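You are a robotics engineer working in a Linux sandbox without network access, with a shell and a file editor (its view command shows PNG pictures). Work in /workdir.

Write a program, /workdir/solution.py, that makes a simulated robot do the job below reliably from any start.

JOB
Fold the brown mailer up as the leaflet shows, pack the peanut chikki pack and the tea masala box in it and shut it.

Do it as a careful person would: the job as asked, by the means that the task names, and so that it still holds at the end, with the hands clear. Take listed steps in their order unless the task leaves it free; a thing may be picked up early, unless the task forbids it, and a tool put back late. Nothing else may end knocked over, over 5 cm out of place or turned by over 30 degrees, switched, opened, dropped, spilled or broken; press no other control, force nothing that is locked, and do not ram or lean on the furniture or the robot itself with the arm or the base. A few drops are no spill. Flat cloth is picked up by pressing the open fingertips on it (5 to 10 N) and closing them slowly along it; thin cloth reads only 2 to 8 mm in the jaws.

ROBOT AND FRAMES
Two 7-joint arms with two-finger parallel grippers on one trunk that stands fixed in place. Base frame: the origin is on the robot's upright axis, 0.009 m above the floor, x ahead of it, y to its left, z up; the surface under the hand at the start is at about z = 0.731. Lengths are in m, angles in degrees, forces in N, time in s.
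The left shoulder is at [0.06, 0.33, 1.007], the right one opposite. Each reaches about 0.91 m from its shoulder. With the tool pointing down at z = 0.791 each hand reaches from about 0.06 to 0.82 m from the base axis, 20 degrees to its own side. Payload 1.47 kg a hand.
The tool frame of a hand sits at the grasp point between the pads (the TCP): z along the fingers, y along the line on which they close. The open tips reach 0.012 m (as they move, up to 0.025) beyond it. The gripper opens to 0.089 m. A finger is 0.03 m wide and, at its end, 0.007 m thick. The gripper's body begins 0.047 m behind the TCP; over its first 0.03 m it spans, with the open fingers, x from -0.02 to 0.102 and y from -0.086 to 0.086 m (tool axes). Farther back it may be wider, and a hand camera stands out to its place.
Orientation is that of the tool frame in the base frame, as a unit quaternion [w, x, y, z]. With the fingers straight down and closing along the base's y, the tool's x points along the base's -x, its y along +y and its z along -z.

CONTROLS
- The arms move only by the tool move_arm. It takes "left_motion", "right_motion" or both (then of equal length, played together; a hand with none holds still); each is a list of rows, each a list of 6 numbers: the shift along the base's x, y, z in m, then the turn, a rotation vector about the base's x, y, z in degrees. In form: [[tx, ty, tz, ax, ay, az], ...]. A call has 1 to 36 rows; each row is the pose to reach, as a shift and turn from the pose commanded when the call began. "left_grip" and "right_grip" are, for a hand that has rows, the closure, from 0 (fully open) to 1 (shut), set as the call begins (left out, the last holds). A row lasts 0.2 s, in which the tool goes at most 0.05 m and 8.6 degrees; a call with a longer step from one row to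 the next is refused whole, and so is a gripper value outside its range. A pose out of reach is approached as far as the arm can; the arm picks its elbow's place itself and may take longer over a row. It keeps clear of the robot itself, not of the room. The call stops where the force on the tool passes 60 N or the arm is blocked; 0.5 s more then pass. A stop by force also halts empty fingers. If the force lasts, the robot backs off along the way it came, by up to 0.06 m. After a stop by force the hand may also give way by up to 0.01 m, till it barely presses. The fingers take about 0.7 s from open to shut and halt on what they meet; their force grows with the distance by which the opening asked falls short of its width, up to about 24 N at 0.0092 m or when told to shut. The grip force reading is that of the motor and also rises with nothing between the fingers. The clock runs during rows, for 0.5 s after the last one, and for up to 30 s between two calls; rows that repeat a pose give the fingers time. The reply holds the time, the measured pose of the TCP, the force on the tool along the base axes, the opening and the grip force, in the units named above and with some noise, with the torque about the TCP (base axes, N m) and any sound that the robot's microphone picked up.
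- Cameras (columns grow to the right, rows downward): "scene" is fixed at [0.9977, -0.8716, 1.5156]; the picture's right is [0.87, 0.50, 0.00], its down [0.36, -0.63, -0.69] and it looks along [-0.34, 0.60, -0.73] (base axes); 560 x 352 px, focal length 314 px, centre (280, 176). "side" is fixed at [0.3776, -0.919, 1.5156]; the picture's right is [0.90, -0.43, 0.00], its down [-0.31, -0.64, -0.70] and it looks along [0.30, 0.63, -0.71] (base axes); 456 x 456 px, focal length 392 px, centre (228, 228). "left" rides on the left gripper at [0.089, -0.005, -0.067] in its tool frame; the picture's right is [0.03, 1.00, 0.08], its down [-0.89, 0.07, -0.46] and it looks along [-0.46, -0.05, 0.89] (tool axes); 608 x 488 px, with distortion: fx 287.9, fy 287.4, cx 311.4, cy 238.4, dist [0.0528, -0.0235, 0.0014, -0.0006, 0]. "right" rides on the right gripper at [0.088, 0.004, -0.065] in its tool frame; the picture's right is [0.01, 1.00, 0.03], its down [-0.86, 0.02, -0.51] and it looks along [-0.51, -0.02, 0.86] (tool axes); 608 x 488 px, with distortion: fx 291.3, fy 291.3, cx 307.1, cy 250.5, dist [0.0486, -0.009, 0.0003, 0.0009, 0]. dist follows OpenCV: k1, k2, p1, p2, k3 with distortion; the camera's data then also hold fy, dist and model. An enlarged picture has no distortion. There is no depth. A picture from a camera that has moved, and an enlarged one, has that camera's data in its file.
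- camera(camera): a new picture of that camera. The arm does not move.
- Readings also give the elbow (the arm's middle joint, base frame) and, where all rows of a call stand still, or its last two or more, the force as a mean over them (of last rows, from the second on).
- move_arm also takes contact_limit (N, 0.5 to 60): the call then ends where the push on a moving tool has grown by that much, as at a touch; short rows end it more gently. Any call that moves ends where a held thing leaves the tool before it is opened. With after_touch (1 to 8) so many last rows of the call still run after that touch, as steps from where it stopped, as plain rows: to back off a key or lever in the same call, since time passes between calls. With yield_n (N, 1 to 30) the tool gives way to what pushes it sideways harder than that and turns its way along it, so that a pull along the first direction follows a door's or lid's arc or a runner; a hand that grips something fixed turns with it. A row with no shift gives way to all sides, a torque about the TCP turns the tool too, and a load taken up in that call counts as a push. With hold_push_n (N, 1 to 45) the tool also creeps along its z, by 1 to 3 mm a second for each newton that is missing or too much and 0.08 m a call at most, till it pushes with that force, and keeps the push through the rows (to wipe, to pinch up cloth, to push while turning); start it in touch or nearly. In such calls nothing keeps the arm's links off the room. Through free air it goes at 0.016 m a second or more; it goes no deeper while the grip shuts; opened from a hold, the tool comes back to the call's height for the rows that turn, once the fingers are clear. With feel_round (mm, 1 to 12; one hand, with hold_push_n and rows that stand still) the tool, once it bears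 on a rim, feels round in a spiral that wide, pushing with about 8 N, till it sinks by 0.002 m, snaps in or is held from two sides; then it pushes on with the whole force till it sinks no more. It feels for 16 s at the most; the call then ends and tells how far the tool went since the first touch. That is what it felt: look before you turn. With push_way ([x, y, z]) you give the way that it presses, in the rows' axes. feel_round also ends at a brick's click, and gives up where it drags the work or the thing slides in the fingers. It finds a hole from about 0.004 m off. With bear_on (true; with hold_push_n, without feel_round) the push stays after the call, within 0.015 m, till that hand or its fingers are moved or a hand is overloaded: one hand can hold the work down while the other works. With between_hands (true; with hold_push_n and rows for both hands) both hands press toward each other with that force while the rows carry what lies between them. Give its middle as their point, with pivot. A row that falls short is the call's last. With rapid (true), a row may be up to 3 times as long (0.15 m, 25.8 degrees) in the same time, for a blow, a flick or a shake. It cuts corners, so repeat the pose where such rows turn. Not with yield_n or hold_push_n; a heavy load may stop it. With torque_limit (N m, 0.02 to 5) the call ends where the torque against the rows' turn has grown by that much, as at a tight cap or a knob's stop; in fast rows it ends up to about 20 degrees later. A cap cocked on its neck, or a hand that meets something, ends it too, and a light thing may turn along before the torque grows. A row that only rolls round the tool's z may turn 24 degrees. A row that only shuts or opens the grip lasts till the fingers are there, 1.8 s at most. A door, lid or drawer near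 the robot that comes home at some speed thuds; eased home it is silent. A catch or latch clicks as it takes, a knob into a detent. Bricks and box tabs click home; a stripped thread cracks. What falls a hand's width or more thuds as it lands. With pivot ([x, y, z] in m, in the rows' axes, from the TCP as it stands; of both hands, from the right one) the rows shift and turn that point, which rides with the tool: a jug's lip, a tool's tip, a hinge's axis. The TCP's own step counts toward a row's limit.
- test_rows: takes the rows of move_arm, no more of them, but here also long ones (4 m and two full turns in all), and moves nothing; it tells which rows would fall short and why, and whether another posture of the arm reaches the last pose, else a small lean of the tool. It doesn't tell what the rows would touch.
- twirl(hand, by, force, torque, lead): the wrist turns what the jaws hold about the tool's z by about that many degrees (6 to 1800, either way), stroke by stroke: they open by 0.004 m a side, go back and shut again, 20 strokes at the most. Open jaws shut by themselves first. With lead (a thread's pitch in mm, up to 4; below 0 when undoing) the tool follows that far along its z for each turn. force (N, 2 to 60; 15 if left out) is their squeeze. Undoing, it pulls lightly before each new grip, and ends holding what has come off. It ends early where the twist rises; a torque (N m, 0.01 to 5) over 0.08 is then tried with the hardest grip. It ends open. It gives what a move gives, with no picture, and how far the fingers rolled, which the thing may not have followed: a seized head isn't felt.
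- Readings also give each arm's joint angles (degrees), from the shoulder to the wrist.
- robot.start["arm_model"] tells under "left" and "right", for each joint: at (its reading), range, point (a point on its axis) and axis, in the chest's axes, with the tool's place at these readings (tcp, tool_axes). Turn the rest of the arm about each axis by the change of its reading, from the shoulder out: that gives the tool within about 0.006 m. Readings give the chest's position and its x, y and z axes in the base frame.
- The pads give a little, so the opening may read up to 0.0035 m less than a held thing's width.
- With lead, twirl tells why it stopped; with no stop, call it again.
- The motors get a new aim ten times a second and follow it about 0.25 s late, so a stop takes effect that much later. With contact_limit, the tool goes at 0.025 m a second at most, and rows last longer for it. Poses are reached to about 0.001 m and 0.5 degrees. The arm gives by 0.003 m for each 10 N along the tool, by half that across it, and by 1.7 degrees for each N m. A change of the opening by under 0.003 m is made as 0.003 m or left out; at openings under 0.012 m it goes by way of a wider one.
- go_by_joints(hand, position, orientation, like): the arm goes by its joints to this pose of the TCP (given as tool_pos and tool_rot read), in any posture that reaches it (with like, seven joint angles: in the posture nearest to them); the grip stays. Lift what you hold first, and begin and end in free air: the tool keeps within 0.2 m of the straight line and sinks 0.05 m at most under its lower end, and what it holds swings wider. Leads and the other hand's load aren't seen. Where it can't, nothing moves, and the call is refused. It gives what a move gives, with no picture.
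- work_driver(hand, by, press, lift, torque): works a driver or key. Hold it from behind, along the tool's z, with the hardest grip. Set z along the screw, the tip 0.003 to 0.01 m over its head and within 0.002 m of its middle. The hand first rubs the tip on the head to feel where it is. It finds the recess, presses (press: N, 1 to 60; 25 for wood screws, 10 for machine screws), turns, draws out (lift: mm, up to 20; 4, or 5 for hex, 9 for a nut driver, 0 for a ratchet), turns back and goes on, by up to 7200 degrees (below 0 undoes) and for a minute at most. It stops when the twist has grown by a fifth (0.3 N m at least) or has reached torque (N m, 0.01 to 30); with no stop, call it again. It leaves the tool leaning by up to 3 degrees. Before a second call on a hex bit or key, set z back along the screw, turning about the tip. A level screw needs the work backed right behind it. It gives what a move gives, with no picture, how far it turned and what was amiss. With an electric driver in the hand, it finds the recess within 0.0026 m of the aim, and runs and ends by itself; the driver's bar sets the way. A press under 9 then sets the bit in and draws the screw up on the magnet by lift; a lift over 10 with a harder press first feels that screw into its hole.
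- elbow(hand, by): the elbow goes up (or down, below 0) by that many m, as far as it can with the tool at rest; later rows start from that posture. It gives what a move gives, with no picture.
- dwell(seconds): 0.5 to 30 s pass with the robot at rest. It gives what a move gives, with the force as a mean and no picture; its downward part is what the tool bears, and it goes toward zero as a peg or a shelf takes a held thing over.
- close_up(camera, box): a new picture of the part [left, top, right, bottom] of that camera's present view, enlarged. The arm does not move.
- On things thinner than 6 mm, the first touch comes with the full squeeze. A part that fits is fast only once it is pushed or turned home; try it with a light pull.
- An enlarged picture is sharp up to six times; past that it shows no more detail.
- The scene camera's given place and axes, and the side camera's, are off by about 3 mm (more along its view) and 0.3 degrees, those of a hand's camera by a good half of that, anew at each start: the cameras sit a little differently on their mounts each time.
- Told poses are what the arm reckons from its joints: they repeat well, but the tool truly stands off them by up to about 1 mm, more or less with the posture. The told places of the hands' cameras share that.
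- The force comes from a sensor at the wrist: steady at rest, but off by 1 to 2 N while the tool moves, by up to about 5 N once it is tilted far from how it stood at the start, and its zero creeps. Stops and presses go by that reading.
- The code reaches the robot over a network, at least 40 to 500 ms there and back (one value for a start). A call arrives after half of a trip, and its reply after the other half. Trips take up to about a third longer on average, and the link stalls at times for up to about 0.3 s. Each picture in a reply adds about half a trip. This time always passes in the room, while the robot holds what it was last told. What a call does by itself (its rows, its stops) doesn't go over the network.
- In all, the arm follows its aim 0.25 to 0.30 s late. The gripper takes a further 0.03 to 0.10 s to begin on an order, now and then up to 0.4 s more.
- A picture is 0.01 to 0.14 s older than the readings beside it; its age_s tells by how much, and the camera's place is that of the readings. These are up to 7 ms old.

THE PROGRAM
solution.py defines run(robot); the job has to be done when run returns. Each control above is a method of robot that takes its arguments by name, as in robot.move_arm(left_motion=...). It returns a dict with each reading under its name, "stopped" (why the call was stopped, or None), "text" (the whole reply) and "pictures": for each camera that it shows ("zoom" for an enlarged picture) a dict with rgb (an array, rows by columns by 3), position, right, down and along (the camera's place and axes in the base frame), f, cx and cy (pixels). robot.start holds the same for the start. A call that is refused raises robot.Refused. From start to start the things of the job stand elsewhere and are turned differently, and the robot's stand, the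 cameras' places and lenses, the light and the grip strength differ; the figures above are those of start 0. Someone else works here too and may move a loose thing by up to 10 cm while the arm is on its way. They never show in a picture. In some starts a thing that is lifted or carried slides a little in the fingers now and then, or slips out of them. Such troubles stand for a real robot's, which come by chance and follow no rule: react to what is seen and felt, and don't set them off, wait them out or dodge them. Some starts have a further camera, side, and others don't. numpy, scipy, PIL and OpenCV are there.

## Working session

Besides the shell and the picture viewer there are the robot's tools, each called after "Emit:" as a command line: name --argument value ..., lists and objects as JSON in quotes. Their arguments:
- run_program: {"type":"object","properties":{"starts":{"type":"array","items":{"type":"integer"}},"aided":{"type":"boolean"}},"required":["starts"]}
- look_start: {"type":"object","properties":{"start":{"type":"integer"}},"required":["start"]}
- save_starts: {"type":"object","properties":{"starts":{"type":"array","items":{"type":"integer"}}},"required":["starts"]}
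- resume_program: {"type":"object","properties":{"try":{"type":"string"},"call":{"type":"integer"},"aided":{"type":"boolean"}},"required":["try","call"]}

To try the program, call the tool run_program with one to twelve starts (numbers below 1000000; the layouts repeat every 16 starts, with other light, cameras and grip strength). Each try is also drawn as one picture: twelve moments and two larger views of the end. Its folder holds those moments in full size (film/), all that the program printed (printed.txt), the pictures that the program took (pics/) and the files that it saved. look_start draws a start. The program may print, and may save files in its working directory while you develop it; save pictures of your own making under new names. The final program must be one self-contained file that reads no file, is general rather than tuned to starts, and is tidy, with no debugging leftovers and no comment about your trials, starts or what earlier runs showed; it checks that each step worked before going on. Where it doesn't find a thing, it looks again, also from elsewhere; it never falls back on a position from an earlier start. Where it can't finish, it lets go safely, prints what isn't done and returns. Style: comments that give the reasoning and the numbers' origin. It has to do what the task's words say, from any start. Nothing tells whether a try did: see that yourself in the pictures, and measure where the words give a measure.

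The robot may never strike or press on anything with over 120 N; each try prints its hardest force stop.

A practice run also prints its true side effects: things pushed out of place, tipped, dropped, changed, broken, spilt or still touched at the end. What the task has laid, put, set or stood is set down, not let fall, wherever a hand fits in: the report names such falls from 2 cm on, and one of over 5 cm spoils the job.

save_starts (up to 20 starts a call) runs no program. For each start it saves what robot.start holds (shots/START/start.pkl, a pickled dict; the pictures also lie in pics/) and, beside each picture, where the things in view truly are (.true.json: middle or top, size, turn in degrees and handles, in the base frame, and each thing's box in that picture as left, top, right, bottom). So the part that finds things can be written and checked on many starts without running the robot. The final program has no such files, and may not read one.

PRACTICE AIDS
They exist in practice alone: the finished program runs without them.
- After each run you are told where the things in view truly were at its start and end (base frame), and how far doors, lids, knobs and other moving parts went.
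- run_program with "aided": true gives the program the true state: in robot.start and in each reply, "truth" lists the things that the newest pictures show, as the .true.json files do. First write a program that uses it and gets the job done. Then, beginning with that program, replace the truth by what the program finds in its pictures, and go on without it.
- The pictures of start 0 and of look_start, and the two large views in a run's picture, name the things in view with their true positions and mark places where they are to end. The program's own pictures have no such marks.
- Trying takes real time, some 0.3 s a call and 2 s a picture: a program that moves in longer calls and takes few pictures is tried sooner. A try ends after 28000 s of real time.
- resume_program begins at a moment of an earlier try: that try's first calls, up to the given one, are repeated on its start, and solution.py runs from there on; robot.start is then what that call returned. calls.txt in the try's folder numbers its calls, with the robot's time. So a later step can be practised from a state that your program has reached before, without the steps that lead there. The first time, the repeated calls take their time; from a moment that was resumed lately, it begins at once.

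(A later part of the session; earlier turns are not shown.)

```bash
cd /workdir; cat dev/p1_core.py dev/p2_eyes.py
```

```text
"""Fold the brown mailer, pack the peanut chikki pack and the tea masala box in it, and shut it.

The order is the leaflet's: back and front wall, their ears, the side walls rolled in over the ears till their
tabs click into the base, and after the packing the lid's flap, its wings and the lid. One hand holds the mailer
while the other one folds. The card keeps only about 0.6 of a bend beyond its first 20 degrees, so each crease is
bent well past its goal. A hand camera measures the result of each step, and what has not worked is done again.

Lengths are in mm, angles in degrees, forces in N. Strokes are written in the mailer's frame: its origin is on the
table under the middle of the base, u points toward the lid, v to the left and w up.
"""
import re
from contextlib import contextmanager, suppress
from itertools import product

import cv2
import numpy as np
from scipy.ndimage import map_coordinates
from scipy.optimize import least_squares
from scipy.spatial.transform import Rotation

U, V, W = np.eye(3)


class Failed(Exception):
    """A step did not work."""


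def sin(degrees):
    return np.sin(np.radians(degrees))


def cos(degrees):
    return np.cos(np.radians(degrees))


def heading(degrees):
    return np.array([cos(degrees), sin(degrees), 0.0])


def turn(axis, degrees):
    return cv2.Rodrigues(np.asarray(axis, float) * np.radians(degrees))[0]


def turn_between(start, end):
    """Rotation vector, in degrees, that takes one orientation to another."""
    return Rotation.from_matrix(end @ start.T).as_rotvec(degrees=True)


def between(*keys, every=8.0):
    """The keys (numbers or tuples) with more filled in, so that no number changes by more than `every`."""
    keys = np.array(keys, float)
    filled = [keys[0]]
    for a, b in zip(keys, keys[1:]):
        filled += list(np.linspace(a, b, int(np.ceil(np.abs(b - a).max() / every)) + 1)[1:])
    return filled


def grid(*values):
    """All points with the given values of x, y and z; two of each give the corners of a box."""
    return np.stack(np.meshgrid(*values), -1).reshape(-1, 3).astype(float)


# ---------------------------------------------------------------- the things

# Colours are told by weighted sums of log red, green and blue, taken against the grey table, which cancels
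# light and colour cast. In warmth, card is about 0.7 over the table and the orange pack 1.4 to 2.6;
# in green, the tea box is 0.25 to 0.6 over it and card 0.2 under it.
WARM, GREEN = np.array([2.0, -1.0, -1.0]), np.array([-1.0, 1.0, 0.0])

MIDDLE = (570.0, 0.0, 735.0)  # where both arms work best, at the table's nominal height; the search begins there
PACK = (86.0, 44.0, 19.0)  # rough size of either pack, till it is measured
CARD = 3.0  # thickness
RIDGE, WALL = 66.3, 10.0  # height and thickness of a finished side wall


def rectangle(u0, u1, v0, v1):
    return [(u0, v0), (u1, v0), (u1, v1), (u0, v1)]


def blank_panels():
    """The die-cut of this mailer, as measured on the flat blank; the survey checks it against the pictures.
    Gives name: (parent, a point of the crease, the crease's axis, outline)."""
    flap = [(221, -77), (260, -77), (272, -71), (278, -58), (278, 58), (272, 71), (260, 77), (221, 77)]
    ear = [(57, 90), (114.5, 90), (113, 115), (99.5, 139.5), (61, 139.5), (57, 135.5)]
    wing = [(119.5, 81), (215, 81), (197, 136), (163, 136), (144, 123), (128, 106), (121, 92)]
    panels = {
        'base': (None, None, None, rectangle(-54, 54, -93, 93)),
        'front wall': ('base', (-54, 0), V, rectangle(-117, -54, -90, 90)),
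        'back wall': ('base', (54, 0), -V, rectangle(54, 117, -90, 90)),
        'lid': ('back wall', (117, 0), -V, rectangle(117, 221, -81, 81)),
        'tuck flap': ('lid', (221, 0), -V, flap),
    }
    for side, s in (('left ', 1), ('right ', -1)):
        for name, parent, line, outline in (
                ('front ear', 'front wall', 90, [(-u, v) for u, v in ear]),
                ('back ear', 'back wall', 90, ear),
                ('outer wall', 'base', 93, rectangle(-55.5, 55.5, 93, 156)),
                ('wall top', side + 'outer wall', 156, rectangle(-51.5, 51.5, 156, 163.3)),
                ('inner wall', side + 'wall top', 163.3, [(-51, 163.3), (51, 163.3), (48, 223.5), (-48, 223.5)]),
                ('lid wing', 'lid', 81, wing)):
            panels[side + name] = (parent, (0, s * line), s * U, [(u, s * v) for u, v in outline])
    return panels


PANELS = blank_panels()


def panel_place(name, folds):
    """(shift, rotation) that take a panel's flat (u, v, 0) to its mid-plane with the creases at `folds`."""
    parent, point, axis, _ = PANELS[name]
    if parent is None:
        return W * CARD / 2, np.eye(3)
    shift, rotation = panel_place(parent, folds)
    folded = rotation @ turn(axis, folds.get(name, 0.0))
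    return shift + (rotation - folded) @ (*point, 0.0), folded


class Pack:
    """What is known of a pack: the middle of its underside (None till it is seen), its heading and its size."""

    def __init__(self, name, tint, thresholds):
        self.name, self.tint, self.thresholds, self.threshold = name, tint, thresholds, thresholds[0]
        self.origin, self.yaw, self.size = None, 0.0, np.array(PACK)

    def parts(self):
        """Its corners, in the robot's frame."""
        return [self.origin + grid((-0.5, 0.5), (-0.5, 0.5), (0, 1)) * self.size @ turn(W, self.yaw).T]


class Mailer:
    """What is known of the mailer: its frame in the robot's, and the angle of each crease."""

    tint, threshold = WARM, 0.33

    def __init__(self):
        self.origin, self.yaw, self.squared = np.array(MIDDLE), 0.0, False
        self.folds = {name: 0.0 for name in PANELS if name != 'base'}

    @property
    def axes(self):
        return turn(W, self.yaw)

    def parts(self):
        """The corners of each panel, in the robot's frame."""
        parts = []
        for name, (*_, outline) in PANELS.items():
            shift, rotation = panel_place(name, self.folds)
            corners = np.array([(u, v, w) for u, v in outline for w in (-CARD / 2, CARD / 2)])
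            parts.append(self.origin + (shift + corners @ rotation.T) @ self.axes.T)
        return parts

    def raised(self, name):
        """Whether the panel has left the table."""
        return name != 'base' and (self.folds[name] != 0 or self.raised(PANELS[name][0]))


# ---------------------------------------------------------------- poses: (position of the TCP, rotation matrix)

def tool(camera, front=0.0, out=0.0):
    """Fingers down with the hand's camera toward the heading `camera`; then the hand leans to the front and out."""
    return turn(U, -out) @ turn(V, -front) @ turn(W, camera) @ np.diag([1.0, -1.0, -1.0])


def upright(rotation):
    """The orientation without its lean."""
    return Rotation.align_vectors([-W], [rotation[:, 2]])[0].as_matrix() @ rotation


def tip_z(opening):
    """How far the tips reach past the TCP: they swing on 55 mm links, from 12 mm when open to 25 mm when shut."""
    return np.sqrt(55.0 ** 2 - (opening / 2 - 9.0) ** 2) - 30.0


def put(point, rotation, local):
    """The pose that brings the tool's point `local` to `point`."""
    return np.asarray(point, float) - rotation @ local, rotation


def moved(pose, by):
    return pose[0] + np.asarray(by, float), pose[1]


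def tips_at(point, rotation, opening=0.0):
    """The pose with `point` midway between the fingertips."""
    return put(point, rotation, (0.0, 0.0, tip_z(opening)))


def tip_on(point, rotation, opening=0.0, fingers=(-1, 1), normal=W):
    """The pose in which those fingers (by the sign of their tool y) just touch a face at `point`.
    A tip is 30 mm wide with cut corners, and 6 mm thick with a 13 mm rib that begins 9 mm up."""
    corners = np.array([(s * x, finger * (opening / 2 + y), tip_z(opening) - up)
                        for x, y, up in ((12, 0, 0), (12, 6, 0), (15, 0, 3), (15, 6, 3), (5, 13, 9))
                        for s in (-1, 1) for finger in fingers])
    middle = np.array([0.0, np.mean(fingers) * (opening / 2 + 3), tip_z(opening)])
    standoff = ((middle - corners) @ rotation.T @ normal).max()
    return put(point + standoff * normal, rotation, middle)


def behind(panel, spot, folds, rotation, opening=0.0, fingers=(-1, 1)):
    """The pose with the tips on a panel's outer face, at the place `spot` of the flat blank."""
    shift, axes = panel_place(panel, folds)
    return tip_on(shift + axes @ (*spot, -CARD / 2), rotation, opening, fingers, -axes[:, 2])


def pinching(panel, spot, folds, flat):
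    """The pose with the shut tips on a panel at `spot`. On the flat blank the tool would stand at `flat`."""
    shift, axes = panel_place(panel, folds)
    return tips_at(shift + axes @ (*spot, 0.0), axes @ flat)


def in_rows(poses, step):
    """The way from the first pose through the others, cut into rows that the robot takes (under 8.6 degrees)."""
    rows = []
    for (start, start_rotation), (end, end_rotation) in zip(poses, poses[1:]):
        twist = turn_between(start_rotation, end_rotation)
        count = int(np.ceil(max(np.linalg.norm(end - start) / step, np.linalg.norm(twist) / 8.2, 1.0)))
        rows += [(start + (end - start) * part, turn(twist, part) @ start_rotation)
                 for part in np.arange(1, count + 1) / count]
    return rows


# ---------------------------------------------------------------- the arms

WIDEST = 88.9
STANDBY = np.array([-130.0, 260.0, 230.0])  # in front of and beside the mailer, as high as its open lid


class Arm:
    """The kinematics of one arm, from the robot's own model of it."""

    def __init__(self, model, chest):
        self.at = np.array(model['at'])
        self.low, self.high = np.array(model['range']).T
        self.points = np.array(model['point']) * 1000 + chest
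        self.axes = np.array(model['axis']) / np.linalg.norm(model['axis'], axis=1)[:, None]
        self.tcp = np.array(model['tcp']) * 1000 + chest
        self.tool = Rotation.from_matrix(np.array(model['tool_axes']).T).as_matrix()
        self.shoulder = self.points[1]

    def forward(self, joints):
        """The TCP's position and orientation, their Jacobians, and points along the arm from elbow to hand."""
        shift, rotation, points, axes = np.zeros(3), np.eye(3), [], []
        for point, axis, angle in zip(self.points, self.axes, joints - self.at):
            points.append(shift + rotation @ point)
            axes.append(rotation @ axis)
            rotation = rotation @ turn(axis, angle)
            shift = points[-1] - rotation @ point
        tcp = shift + rotation @ self.tcp
        rotation = rotation @ self.tool
        limb = np.vstack([np.linspace(points[3], points[5], 6), tcp - np.outer((220, 160, 100), rotation[:, 2])])
        return tcp, rotation, np.cross(axes, tcp - points).T, np.transpose(axes), limb

    def solve(self, pose, joints):
        """The joints nearest to those given that reach a pose, and by how many mm they miss it."""
        lever = 300.0  # mm that weigh as much as a radian: the length of hand and wrist
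        for _ in range(40):
            position, rotation, linear, angular, _ = self.forward(joints)
            error = np.r_[(pose[0] - position) / lever, np.radians(turn_between(rotation, pose[1]))]
            if np.linalg.norm(error) * lever < 0.3:
                break
            jacobian = np.vstack([linear / lever, angular])
            step = jacobian.T @ np.linalg.solve(jacobian @ jacobian.T + 1e-3 * np.eye(6), error)
            joints = np.clip(joints + np.degrees(step) * min(1, 0.3 / np.abs(step).max()), self.low, self.high)
        return joints, np.linalg.norm(error) * lever


class Hand:
    """One hand, driven in the mailer's frame. The right one sees that frame mirrored, so each stroke
    is written once, for the left hand and the left half of the blank."""

    def __init__(self, robot, mailer, name):
        self.robot, self.mailer, self.name, self.other = robot, mailer, name, None
        self.side = 1 if name == 'left' else -1
        self.mirror = np.diag([1.0, self.side, 1.0])
        self.arm = Arm(robot.start['arm_model'][name], np.array(robot.start['chest position']) * 1000)
        self.reply = robot.start
        self.target = self.measured()  # the commanded pose, in the robot's frame
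        self.zero = np.zeros(3)  # the force sensor's reading in free air
        self.mount = np.zeros(6)  # how far the camera sits off its told place and axes
        self.load = None  # the force with which it leans on the work
        self.busy = self.carrying = False
        self.clicks = 0

    def own(self, panel):
        """The name of a left-hand panel on this hand's side."""
        return panel.replace('left', self.name)

    def reading(self, what):
        return np.array(self.reply[f'{self.name}_{what}'], float)

    def measured(self):
        return self.reading('tool_pos') * 1000, Rotation.from_quat(np.roll(self.reading('tool_rot'), -1)).as_matrix()

    @property
    def axes(self):
        return self.mailer.axes @ self.mirror

    def local(self, point):
        return (point - self.mailer.origin) @ self.axes

    def to_base(self, pose):
        return self.mailer.origin + self.axes @ pose[0], self.axes @ pose[1] @ self.mirror

    @property
    def aim(self):
        return self.local(self.target[0]), self.axes.T @ self.target[1] @ self.mirror

    @property
    def position(self):
        return self.local(self.measured()[0])

    @property
    def opening(self):
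        return float(self.reading('opening')) * 1000

    @property
    def force(self):
        return self.axes.T @ (self.reading('ft_force') - self.zero)

    def limb(self):
        return self.arm.forward(self.reading('joint angles'))[4]

    def parts(self):
        """Boxes round the fingers and knuckles (the first four), palm, camera and forearm, in the robot's frame."""
        (position, rotation), half, tip = self.measured(), self.opening / 2, tip_z(self.opening)
        boxes = [grid((-x, x), (s * (half - 2), s * y), z) for s in (-1, 1)
                 for x, y, z in ((17, half + 14, (tip - 50, tip + 2)), (10, half / 2 + 66, (-90, tip - 40)))]
        boxes += [grid((-58, 35), (-53, 53), (-170, -45)), grid((30, 115), (-20, 20), (-125, -55))]
        link = grid((-50, 50), (-50, 50), (-50, 50))
        return [position + box @ rotation.T for box in boxes] + [point + link for point in self.limb()[:7]]

    def go(self, *poses, grip=None, step=40.0, settle=0, touch=None):
        """Move through the poses, `step` mm a row at most, with the jaws going to `grip` mm.
        `settle` rows at the end stand still, which gives the jaws time and a mean force.
        With `touch` the move ends where it meets that force, and tells whether it did; other stops are failures."""
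        rows = in_rows([self.target, *map(self.to_base, poses)], step)
        rows += rows[-1:] * settle
        options = {'contact_limit': touch} if touch else {}
< truncated lines 340-502 >
....0  # height of a hand that looks: over the open lid and over bottles on the table


class View:
    """A picture from a hand's camera, in colours relative to the table's `grey`."""

    def __init__(self, hand, picture, grey=None):
        self.hand, self.masks = hand, {}
        self.position = np.array(picture['position']) * 1000
        self.told_axes = np.array([picture['right'], picture['down'], picture['along']]).T
        self.lens = np.array([[picture['f'], 0, picture['cx'] - 0.5],
                              [0, picture.get('fy', picture['f']), picture['cy'] - 0.5], [0, 0, 1]])
        # The 4 keeps the logarithm calm in dark places, and leaves 0 where undistorting has no data.
        rgb = cv2.undistort(picture['rgb'].astype(np.float32) + 4, self.lens, np.array(picture.get('dist', [0.0] * 5)))
        self.shape = rgb.shape[:2]
        hidden = (rgb.min(axis=2) < 3) | self.silhouette(hand.parts()[:4] + hand.other.parts())
        self.hidden = cv2.dilate(hidden.astype(np.uint8), np.ones((9, 9)), borderValue=1) > 0
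        smooth = np.maximum(cv2.GaussianBlur(rgb, (0, 0), 0.8), 1)
        if grey is None:  # the table is the least warm of the large things round the mailer
            around = self.project(hand.mailer.origin + grid(np.arange(-60, 260, 10), np.arange(-560, 570, 10), 0))
            colours = self.at(smooth, around[~self.at(self.hidden, around)])
            if len(colours) < 20:
                raise Failed('the table is not in view')
            warmth = np.log(colours) @ WARM
            grey = np.median(colours[np.abs(warmth - np.sort(warmth)[len(warmth) // 5]) < 0.12], axis=0)
        self.grey, self.rgb, self.logs = grey, rgb / grey, np.log(smooth / grey)

    def closer(self, thing):
        """An enlarged view of the thing."""
        pixels, size = self.project(np.vstack(thing.parts())), np.array(self.shape[::-1])
        half = size / 2 * np.clip(((np.ptp(pixels, axis=0) + 40) / size).max(), 0.25, 1)
        middle = np.clip((pixels.min(axis=0) + pixels.max(axis=0)) / 2, half, size - half)
        box = np.r_[middle - half, middle + half].astype(int).tolist()
        return View(self.hand, self.hand.robot.close_up(camera=self.hand.name, box=box)['pictures']['zoom'], self.grey)

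    def eye(self):
        """The camera's true place and axes, as far as they are known."""
        axes = self.told_axes @ turn(self.hand.mount[3:], 1)
        return self.position + axes @ self.hand.mount[:3], axes

    def project(self, points):
        place, axes = self.eye()
        local = (points - place) @ axes @ self.lens.T
        return local[..., :2] / np.maximum(local[..., 2:], 10)

    def on_plane(self, pixel, z):
        place, axes = self.eye()
        ray = axes @ np.linalg.solve(self.lens, (*pixel, 1))
        return place + ray * (z - place[2]) / min(ray[2], -0.05)

    def at(self, image, pixels):
        columns, rows = np.moveaxis(np.clip(np.rint(pixels), 0, np.array(self.shape[::-1]) - 1).astype(int), -1, 0)
        return image[rows, columns]

    def silhouette(self, parts):
        mask = np.zeros(self.shape, np.uint8)
        for part in parts:
            if ((part - self.position) @ self.told_axes[:, 2]).max() > 10:
                cv2.fillConvexPoly(mask, cv2.convexHull((self.project(part) * 8).astype(np.int32)), 1, shift=3)
        return mask > 0

    def drawn(self, thing):
        """Where the thing should show."""
        return self.silhouette(thing.parts()) & ~self.hidden

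    def coloured(self, thing):
        """The patches that have the thing's colour, with its print filled in, numbered from 1."""
        key = thing, thing.threshold
        if key not in self.masks:
            mask = (self.logs @ thing.tint > thing.threshold).astype(np.uint8)
            mask = cv2.morphologyEx(mask, cv2.MORPH_CLOSE, np.ones((3, 3))) & ~self.hidden
            rims = cv2.findContours(mask, cv2.RETR_EXTERNAL, cv2.CHAIN_APPROX_SIMPLE)[0]
            self.masks[key] = np.zeros(self.shape, np.uint8)
            for number, rim in enumerate((rim for rim in rims if cv2.contourArea(rim) > 80), 1):
                cv2.drawContours(self.masks[key], [rim], 0, number, -1)
        return self.masks[key]

    def middle(self, mask, z):
        """The point at height z under the middle of a patch."""
        moments = cv2.moments(mask.astype(np.uint8), True)
        return self.on_plane(np.array([moments['m10'], moments['m01']]) / max(moments['m00'], 1), z)

    def overlap(self, thing, seen):
        drawn = self.drawn(thing)
        return np.count_nonzero(drawn & seen) / max(np.count_nonzero(drawn | seen), 1)

    def outline(self, thing, reach):
        """Points every 3 px along the outline that the thing should have, and the picture's edge within `reach` px.
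        Gives each point's two corners and share between them, its outward normal, the edge, and how far off it is."""
        parts, rows, first = thing.parts(), [], 0
        for part in parts:
            pixels = self.project(part)
            hull = cv2.convexHull(pixels.astype(np.float32), returnPoints=False).ravel()
            for a, b in zip(hull, np.roll(hull, -1)):
                along = pixels[b] - pixels[a]
                length = np.linalg.norm(along)
                rows += [(first + a, first + b, share, *(pixels[a] + share * along), *(along[::-1] * (1, -1) / length))
                         for share in np.arange(2, length - 1, 3) / length]
            first += len(part)
        rows = np.reshape(rows, (-1, 7))
        across = rows[:, None, 3:5] + rows[:, None, 5:] * np.array([-3, 2, 4])[:, None]
        outermost = (self.at(self.silhouette(parts), across) == (True, False, False)).all(axis=1)
        rows = rows[outermost & ~self.at(self.hidden, across).any(axis=1)]
        points, normals = rows[:, 3:5], rows[:, 5:]

        # First the nearest step from the thing's colour to another, then the middle of its slope.
        steps = np.arange(-reach - 1, reach + 2)
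        inside = self.at(self.coloured(thing), points[:, None] + normals[:, None] * steps[:, None]) > 0
        distance = np.where(inside[:, :-1] & ~inside[:, 1:], np.abs(steps[1:] - 0.5), np.inf)
        off = steps[1:][distance.argmin(axis=1)] - 0.5
        near = np.arange(-3, 3.1, 0.5)
        samples = points[:, None] + normals[:, None] * (off[:, None] + near)[..., None]
        slope = np.maximum(-np.diff(map_coordinates(self.rgb @ thing.tint, samples.T[::-1], order=1).T), 1e-6) ** 2
        off += slope @ (near[1:] - 0.25) / slope.sum(axis=1)
        edges = points + normals * off[:, None]
        off[np.isinf(distance.min(axis=1)) | self.at(self.hidden, edges + 2 * normals)] = np.inf
        return rows[:, :2].astype(int), rows[:, 2:3], normals, edges, off

    def bears_out(self, thing):
        """Whether most of the thing's outline has an edge within 2 px; a right fit has 0.85 of it or more."""
        off = self.outline(thing, 3)[4]
        return np.sum(np.abs(off) < 2) > 0.7 * max(len(off), 30)


def fit(thing, views, unknowns, reaches):
    """Move the unknowns, each given as (store, key, how far it may be off), till the thing's outline lies on the
    pictures' edges. Each round seeks edges within so many px; far ones count less, as they may be others'."""
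    prior, slack = np.array([(store[key], slack) for store, key, slack in unknowns]).T

    def misses(change, outlines, reach):
        for (store, key, _), value in zip(unknowns, prior + slack * change):
            store[key] = value
        corners, all_misses = np.vstack(thing.parts()), [change]
        for view, (ends, share, normals, edges, off) in zip(views, outlines):
            points = view.project(corners[ends[:, 0]] * (1 - share) + corners[ends[:, 1]] * share)
            miss = ((points - edges) * normals).sum(axis=1)[np.isfinite(off)]
            all_misses.append(miss / np.sqrt(1 + (3 * miss / reach) ** 2))
        return np.concatenate(all_misses)

    best = np.zeros(len(unknowns))
    for pixels in reaches:
        found = [view.outline(thing, pixels) for view in views]
        best = least_squares(misses, best, args=(found, pixels), max_nfev=5).x
        misses(best, found, pixels)


def placing(thing, mm=10, degrees=5):
    return [(thing.origin, 0, mm), (thing.origin, 1, mm), (vars(thing), 'yaw', degrees)]


def find(thing, view, z, least, **choices):
    """Lay the thing, with each mix of the `choices`, on each patch of its colour within the arms' reach, and keep
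    the best match. If that shares no more than the part `least` of its area, the thing stays as it was."""
    best, state = least, dict(vars(thing))
    for choice in product(*choices.values()):
        vars(thing).update(zip(choices, choice))
        patches = view.coloured(thing)
        for number in range(1, int(patches.max()) + 1):
            seen = patches == number
            thing.origin = place = view.middle(seen, z)
            if 400 < np.linalg.norm(place[:2]) < 950 and view.overlap(thing, seen) > 0.1:
                for _ in range(3):
                    thing.origin = thing.origin + place - view.middle(view.drawn(thing), z)
                if view.overlap(thing, seen) > best:
                    best, state = view.overlap(thing, seen), dict(vars(thing))
    vars(thing).update(state)
    return best > least


def look(hand, at, camera, aside):
    """A view of the place `at`, from `aside` mm off toward the heading `camera`, between open fingers."""
    if not hand.other.busy and np.linalg.norm((hand.other.aim[0] - STANDBY)[:2]) > 60:
        hand.other.go((np.r_[STANDBY[:2], LOOKOUT], hand.other.aim[1]))
    position = at + hand.mirror @ heading(camera) * aside + LOOKOUT * W
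    reach = (position - hand.arm.shoulder) * (1, 1, 0)
    position -= reach * max(1 - 610 / np.linalg.norm(reach), 0)  # as far as an upright hand gets at that height
    hand.swing_to((hand.local(position), tool(camera - hand.side * hand.mailer.yaw)))
    if hand.opening < WIDEST - 2:
        hand.go(hand.aim, grip=WIDEST)
    return View(hand, hand.robot.camera(camera=hand.name)['pictures'][hand.name])


def find_blank(hands):
    """Find the flat blank: first in the middle of the table, then to the sides and farther back."""
    mailer = hands[0].mailer
    for offset, hand in product(((50, 0, 0), (50, 200, 0), (150, 100, 0)), hands):
        mailer.origin, mailer.yaw = np.array(MIDDLE), 0.0
        view = look(hand, mailer.origin + hand.mirror @ offset, 115, 150)
        if find(mailer, view, MIDDLE[2], 0.65, yaw=range(-180, 180, 10)):
            fit(mailer, [view], [*placing(mailer, 30, 10), (mailer.origin, 2, 15)], (24, 16, 10, 6, 3))
            if view.bears_out(mailer):
                return
    raise Failed('the flat mailer was not found')


def survey(hands):
    """Measure where the blank lies. Views from three sides also tell how each camera sits on its mount,
    and a touch gives the height, which pictures from above tell poorly."""
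    mailer, toucher = hands[0].mailer, hands[1]
    find_blank(hands)
    views = [look(hand, mailer.origin + mailer.axes @ (60, 0, 0), camera, 130).closer(mailer)
             for hand in hands for camera in (-170, 10, 115)]
    mounts = [(hand.mount, k, slack) for hand in hands for k, slack in enumerate((0.5, 0.5, 0.8, 0.05, 0.05, 0.05))]
    fit(mailer, views, [*placing(mailer), (mailer.origin, 2, 10)], (12, 8))
    fit(mailer, views, placing(mailer) + mounts, (8, 5))
    if not all(view.bears_out(mailer) for view in views):
        for hand in hands:
            hand.mount[:] = 0
        raise Failed('the views of the mailer do not agree')
    way_in = [tip_on((0, 30, CARD + w), tool(90)) for w in (97, 30, 6)]
    toucher.enter(way_in)
    if not (toucher.shift(-14 * W, step=1, touch=3) and toucher.bear(4 * W, within=4)):
        raise Failed('the mailer was not felt')
    mailer.origin[2] += toucher.position[2] - tip_z(0) - CARD
    toucher.leave(way_in[0])
    fit(mailer, views, placing(mailer) + mounts, (5, 3, 3))
    see_mailer(toucher)


def see_mailer(hand, doubtful=()):
    """Measure anew where the mailer stands and how far its creases are folded. The `doubtful` ones may have
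    stayed anywhere short of their angle; where the view cannot tell, they keep it."""
    mailer = hand.mailer
    origin, yaw, folds = mailer.origin, mailer.yaw, mailer.folds
    for camera, aside in ((115, 160), (70, 160), (150, 200)):
        view = look(hand, origin + 20 * U, camera, aside)
        for shifted in (False, True):
            mailer.origin, mailer.folds = origin.copy(), dict(folds)
            if shifted:
                find(mailer, view, origin[2], 0.5, yaw=yaw + np.arange(-40, 41, 5))
            for name in doubtful:
                scores = {}
                for angle in np.arange(folds[name] + 30, -7, -6):
                    mailer.folds[name] = angle
                    scores[angle] = view.overlap(mailer, view.coloured(mailer) > 0) - 1e-4 * abs(angle - folds[name])
                mailer.folds[name] = max(scores, key=scores.get)
            unknowns = placing(mailer) + [(mailer.folds, name, 2) for name in folds if mailer.raised(name)]
            fit(mailer, [view], unknowns, (12, 8, 5, 3, 3))
            if view.bears_out(mailer):
                fit(mailer, [view.closer(mailer)], unknowns, (5, 3))
                return
            mailer.origin, mailer.yaw, mailer.folds = origin, yaw, folds
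    raise Failed('the mailer does not look as it should')


def hand_beside(hand, point):
    """The hand on whose side of the mailer a point lies."""
    return hand if hand.local(point)[1] > 0 else hand.other


def see_pack(hand, pack):
    """Find the pack, lying flat or on its edge: at its last known place, else round the mailer and in it."""
    mailer = hand.mailer
    offsets = (40, 290, 0), (170, 170, 0), (-90, 140, 0), (0, 10, 0)
    places = [mailer.origin + each.mirror @ offset for offset in offsets for each in (hand, hand.other)]
    for place in places if pack.origin is None else [pack.origin, *places]:
        for _ in range(3):
            view = look(hand_beside(hand, place), place, -120, 25)
            if not find(pack, view, mailer.origin[2], 0.5, yaw=range(0, 180, 15), threshold=pack.thresholds,
                        size=np.array(PACK)[[[0, 1, 2], [0, 2, 1]]]):
                break
            unknowns = placing(pack) + [(pack.size, k, slack) for k, slack in enumerate((10, 5, 0.5))]
            fit(pack, [view], unknowns, (8, 5, 3))
            # Its sides are too dark to tell from the table, so it is measured only from nearly above.
            if np.linalg.norm(pack.origin - place) < 50:
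                view = view.closer(pack)
                fit(pack, [view], unknowns, (10, 5, 3))
                if view.bears_out(pack) and np.allclose(np.sort(pack.size), np.sort(PACK), rtol=0.3):
                    return
            place = pack.origin
    pack.origin = None
    raise Failed(f'the {pack.name} was not found')
```

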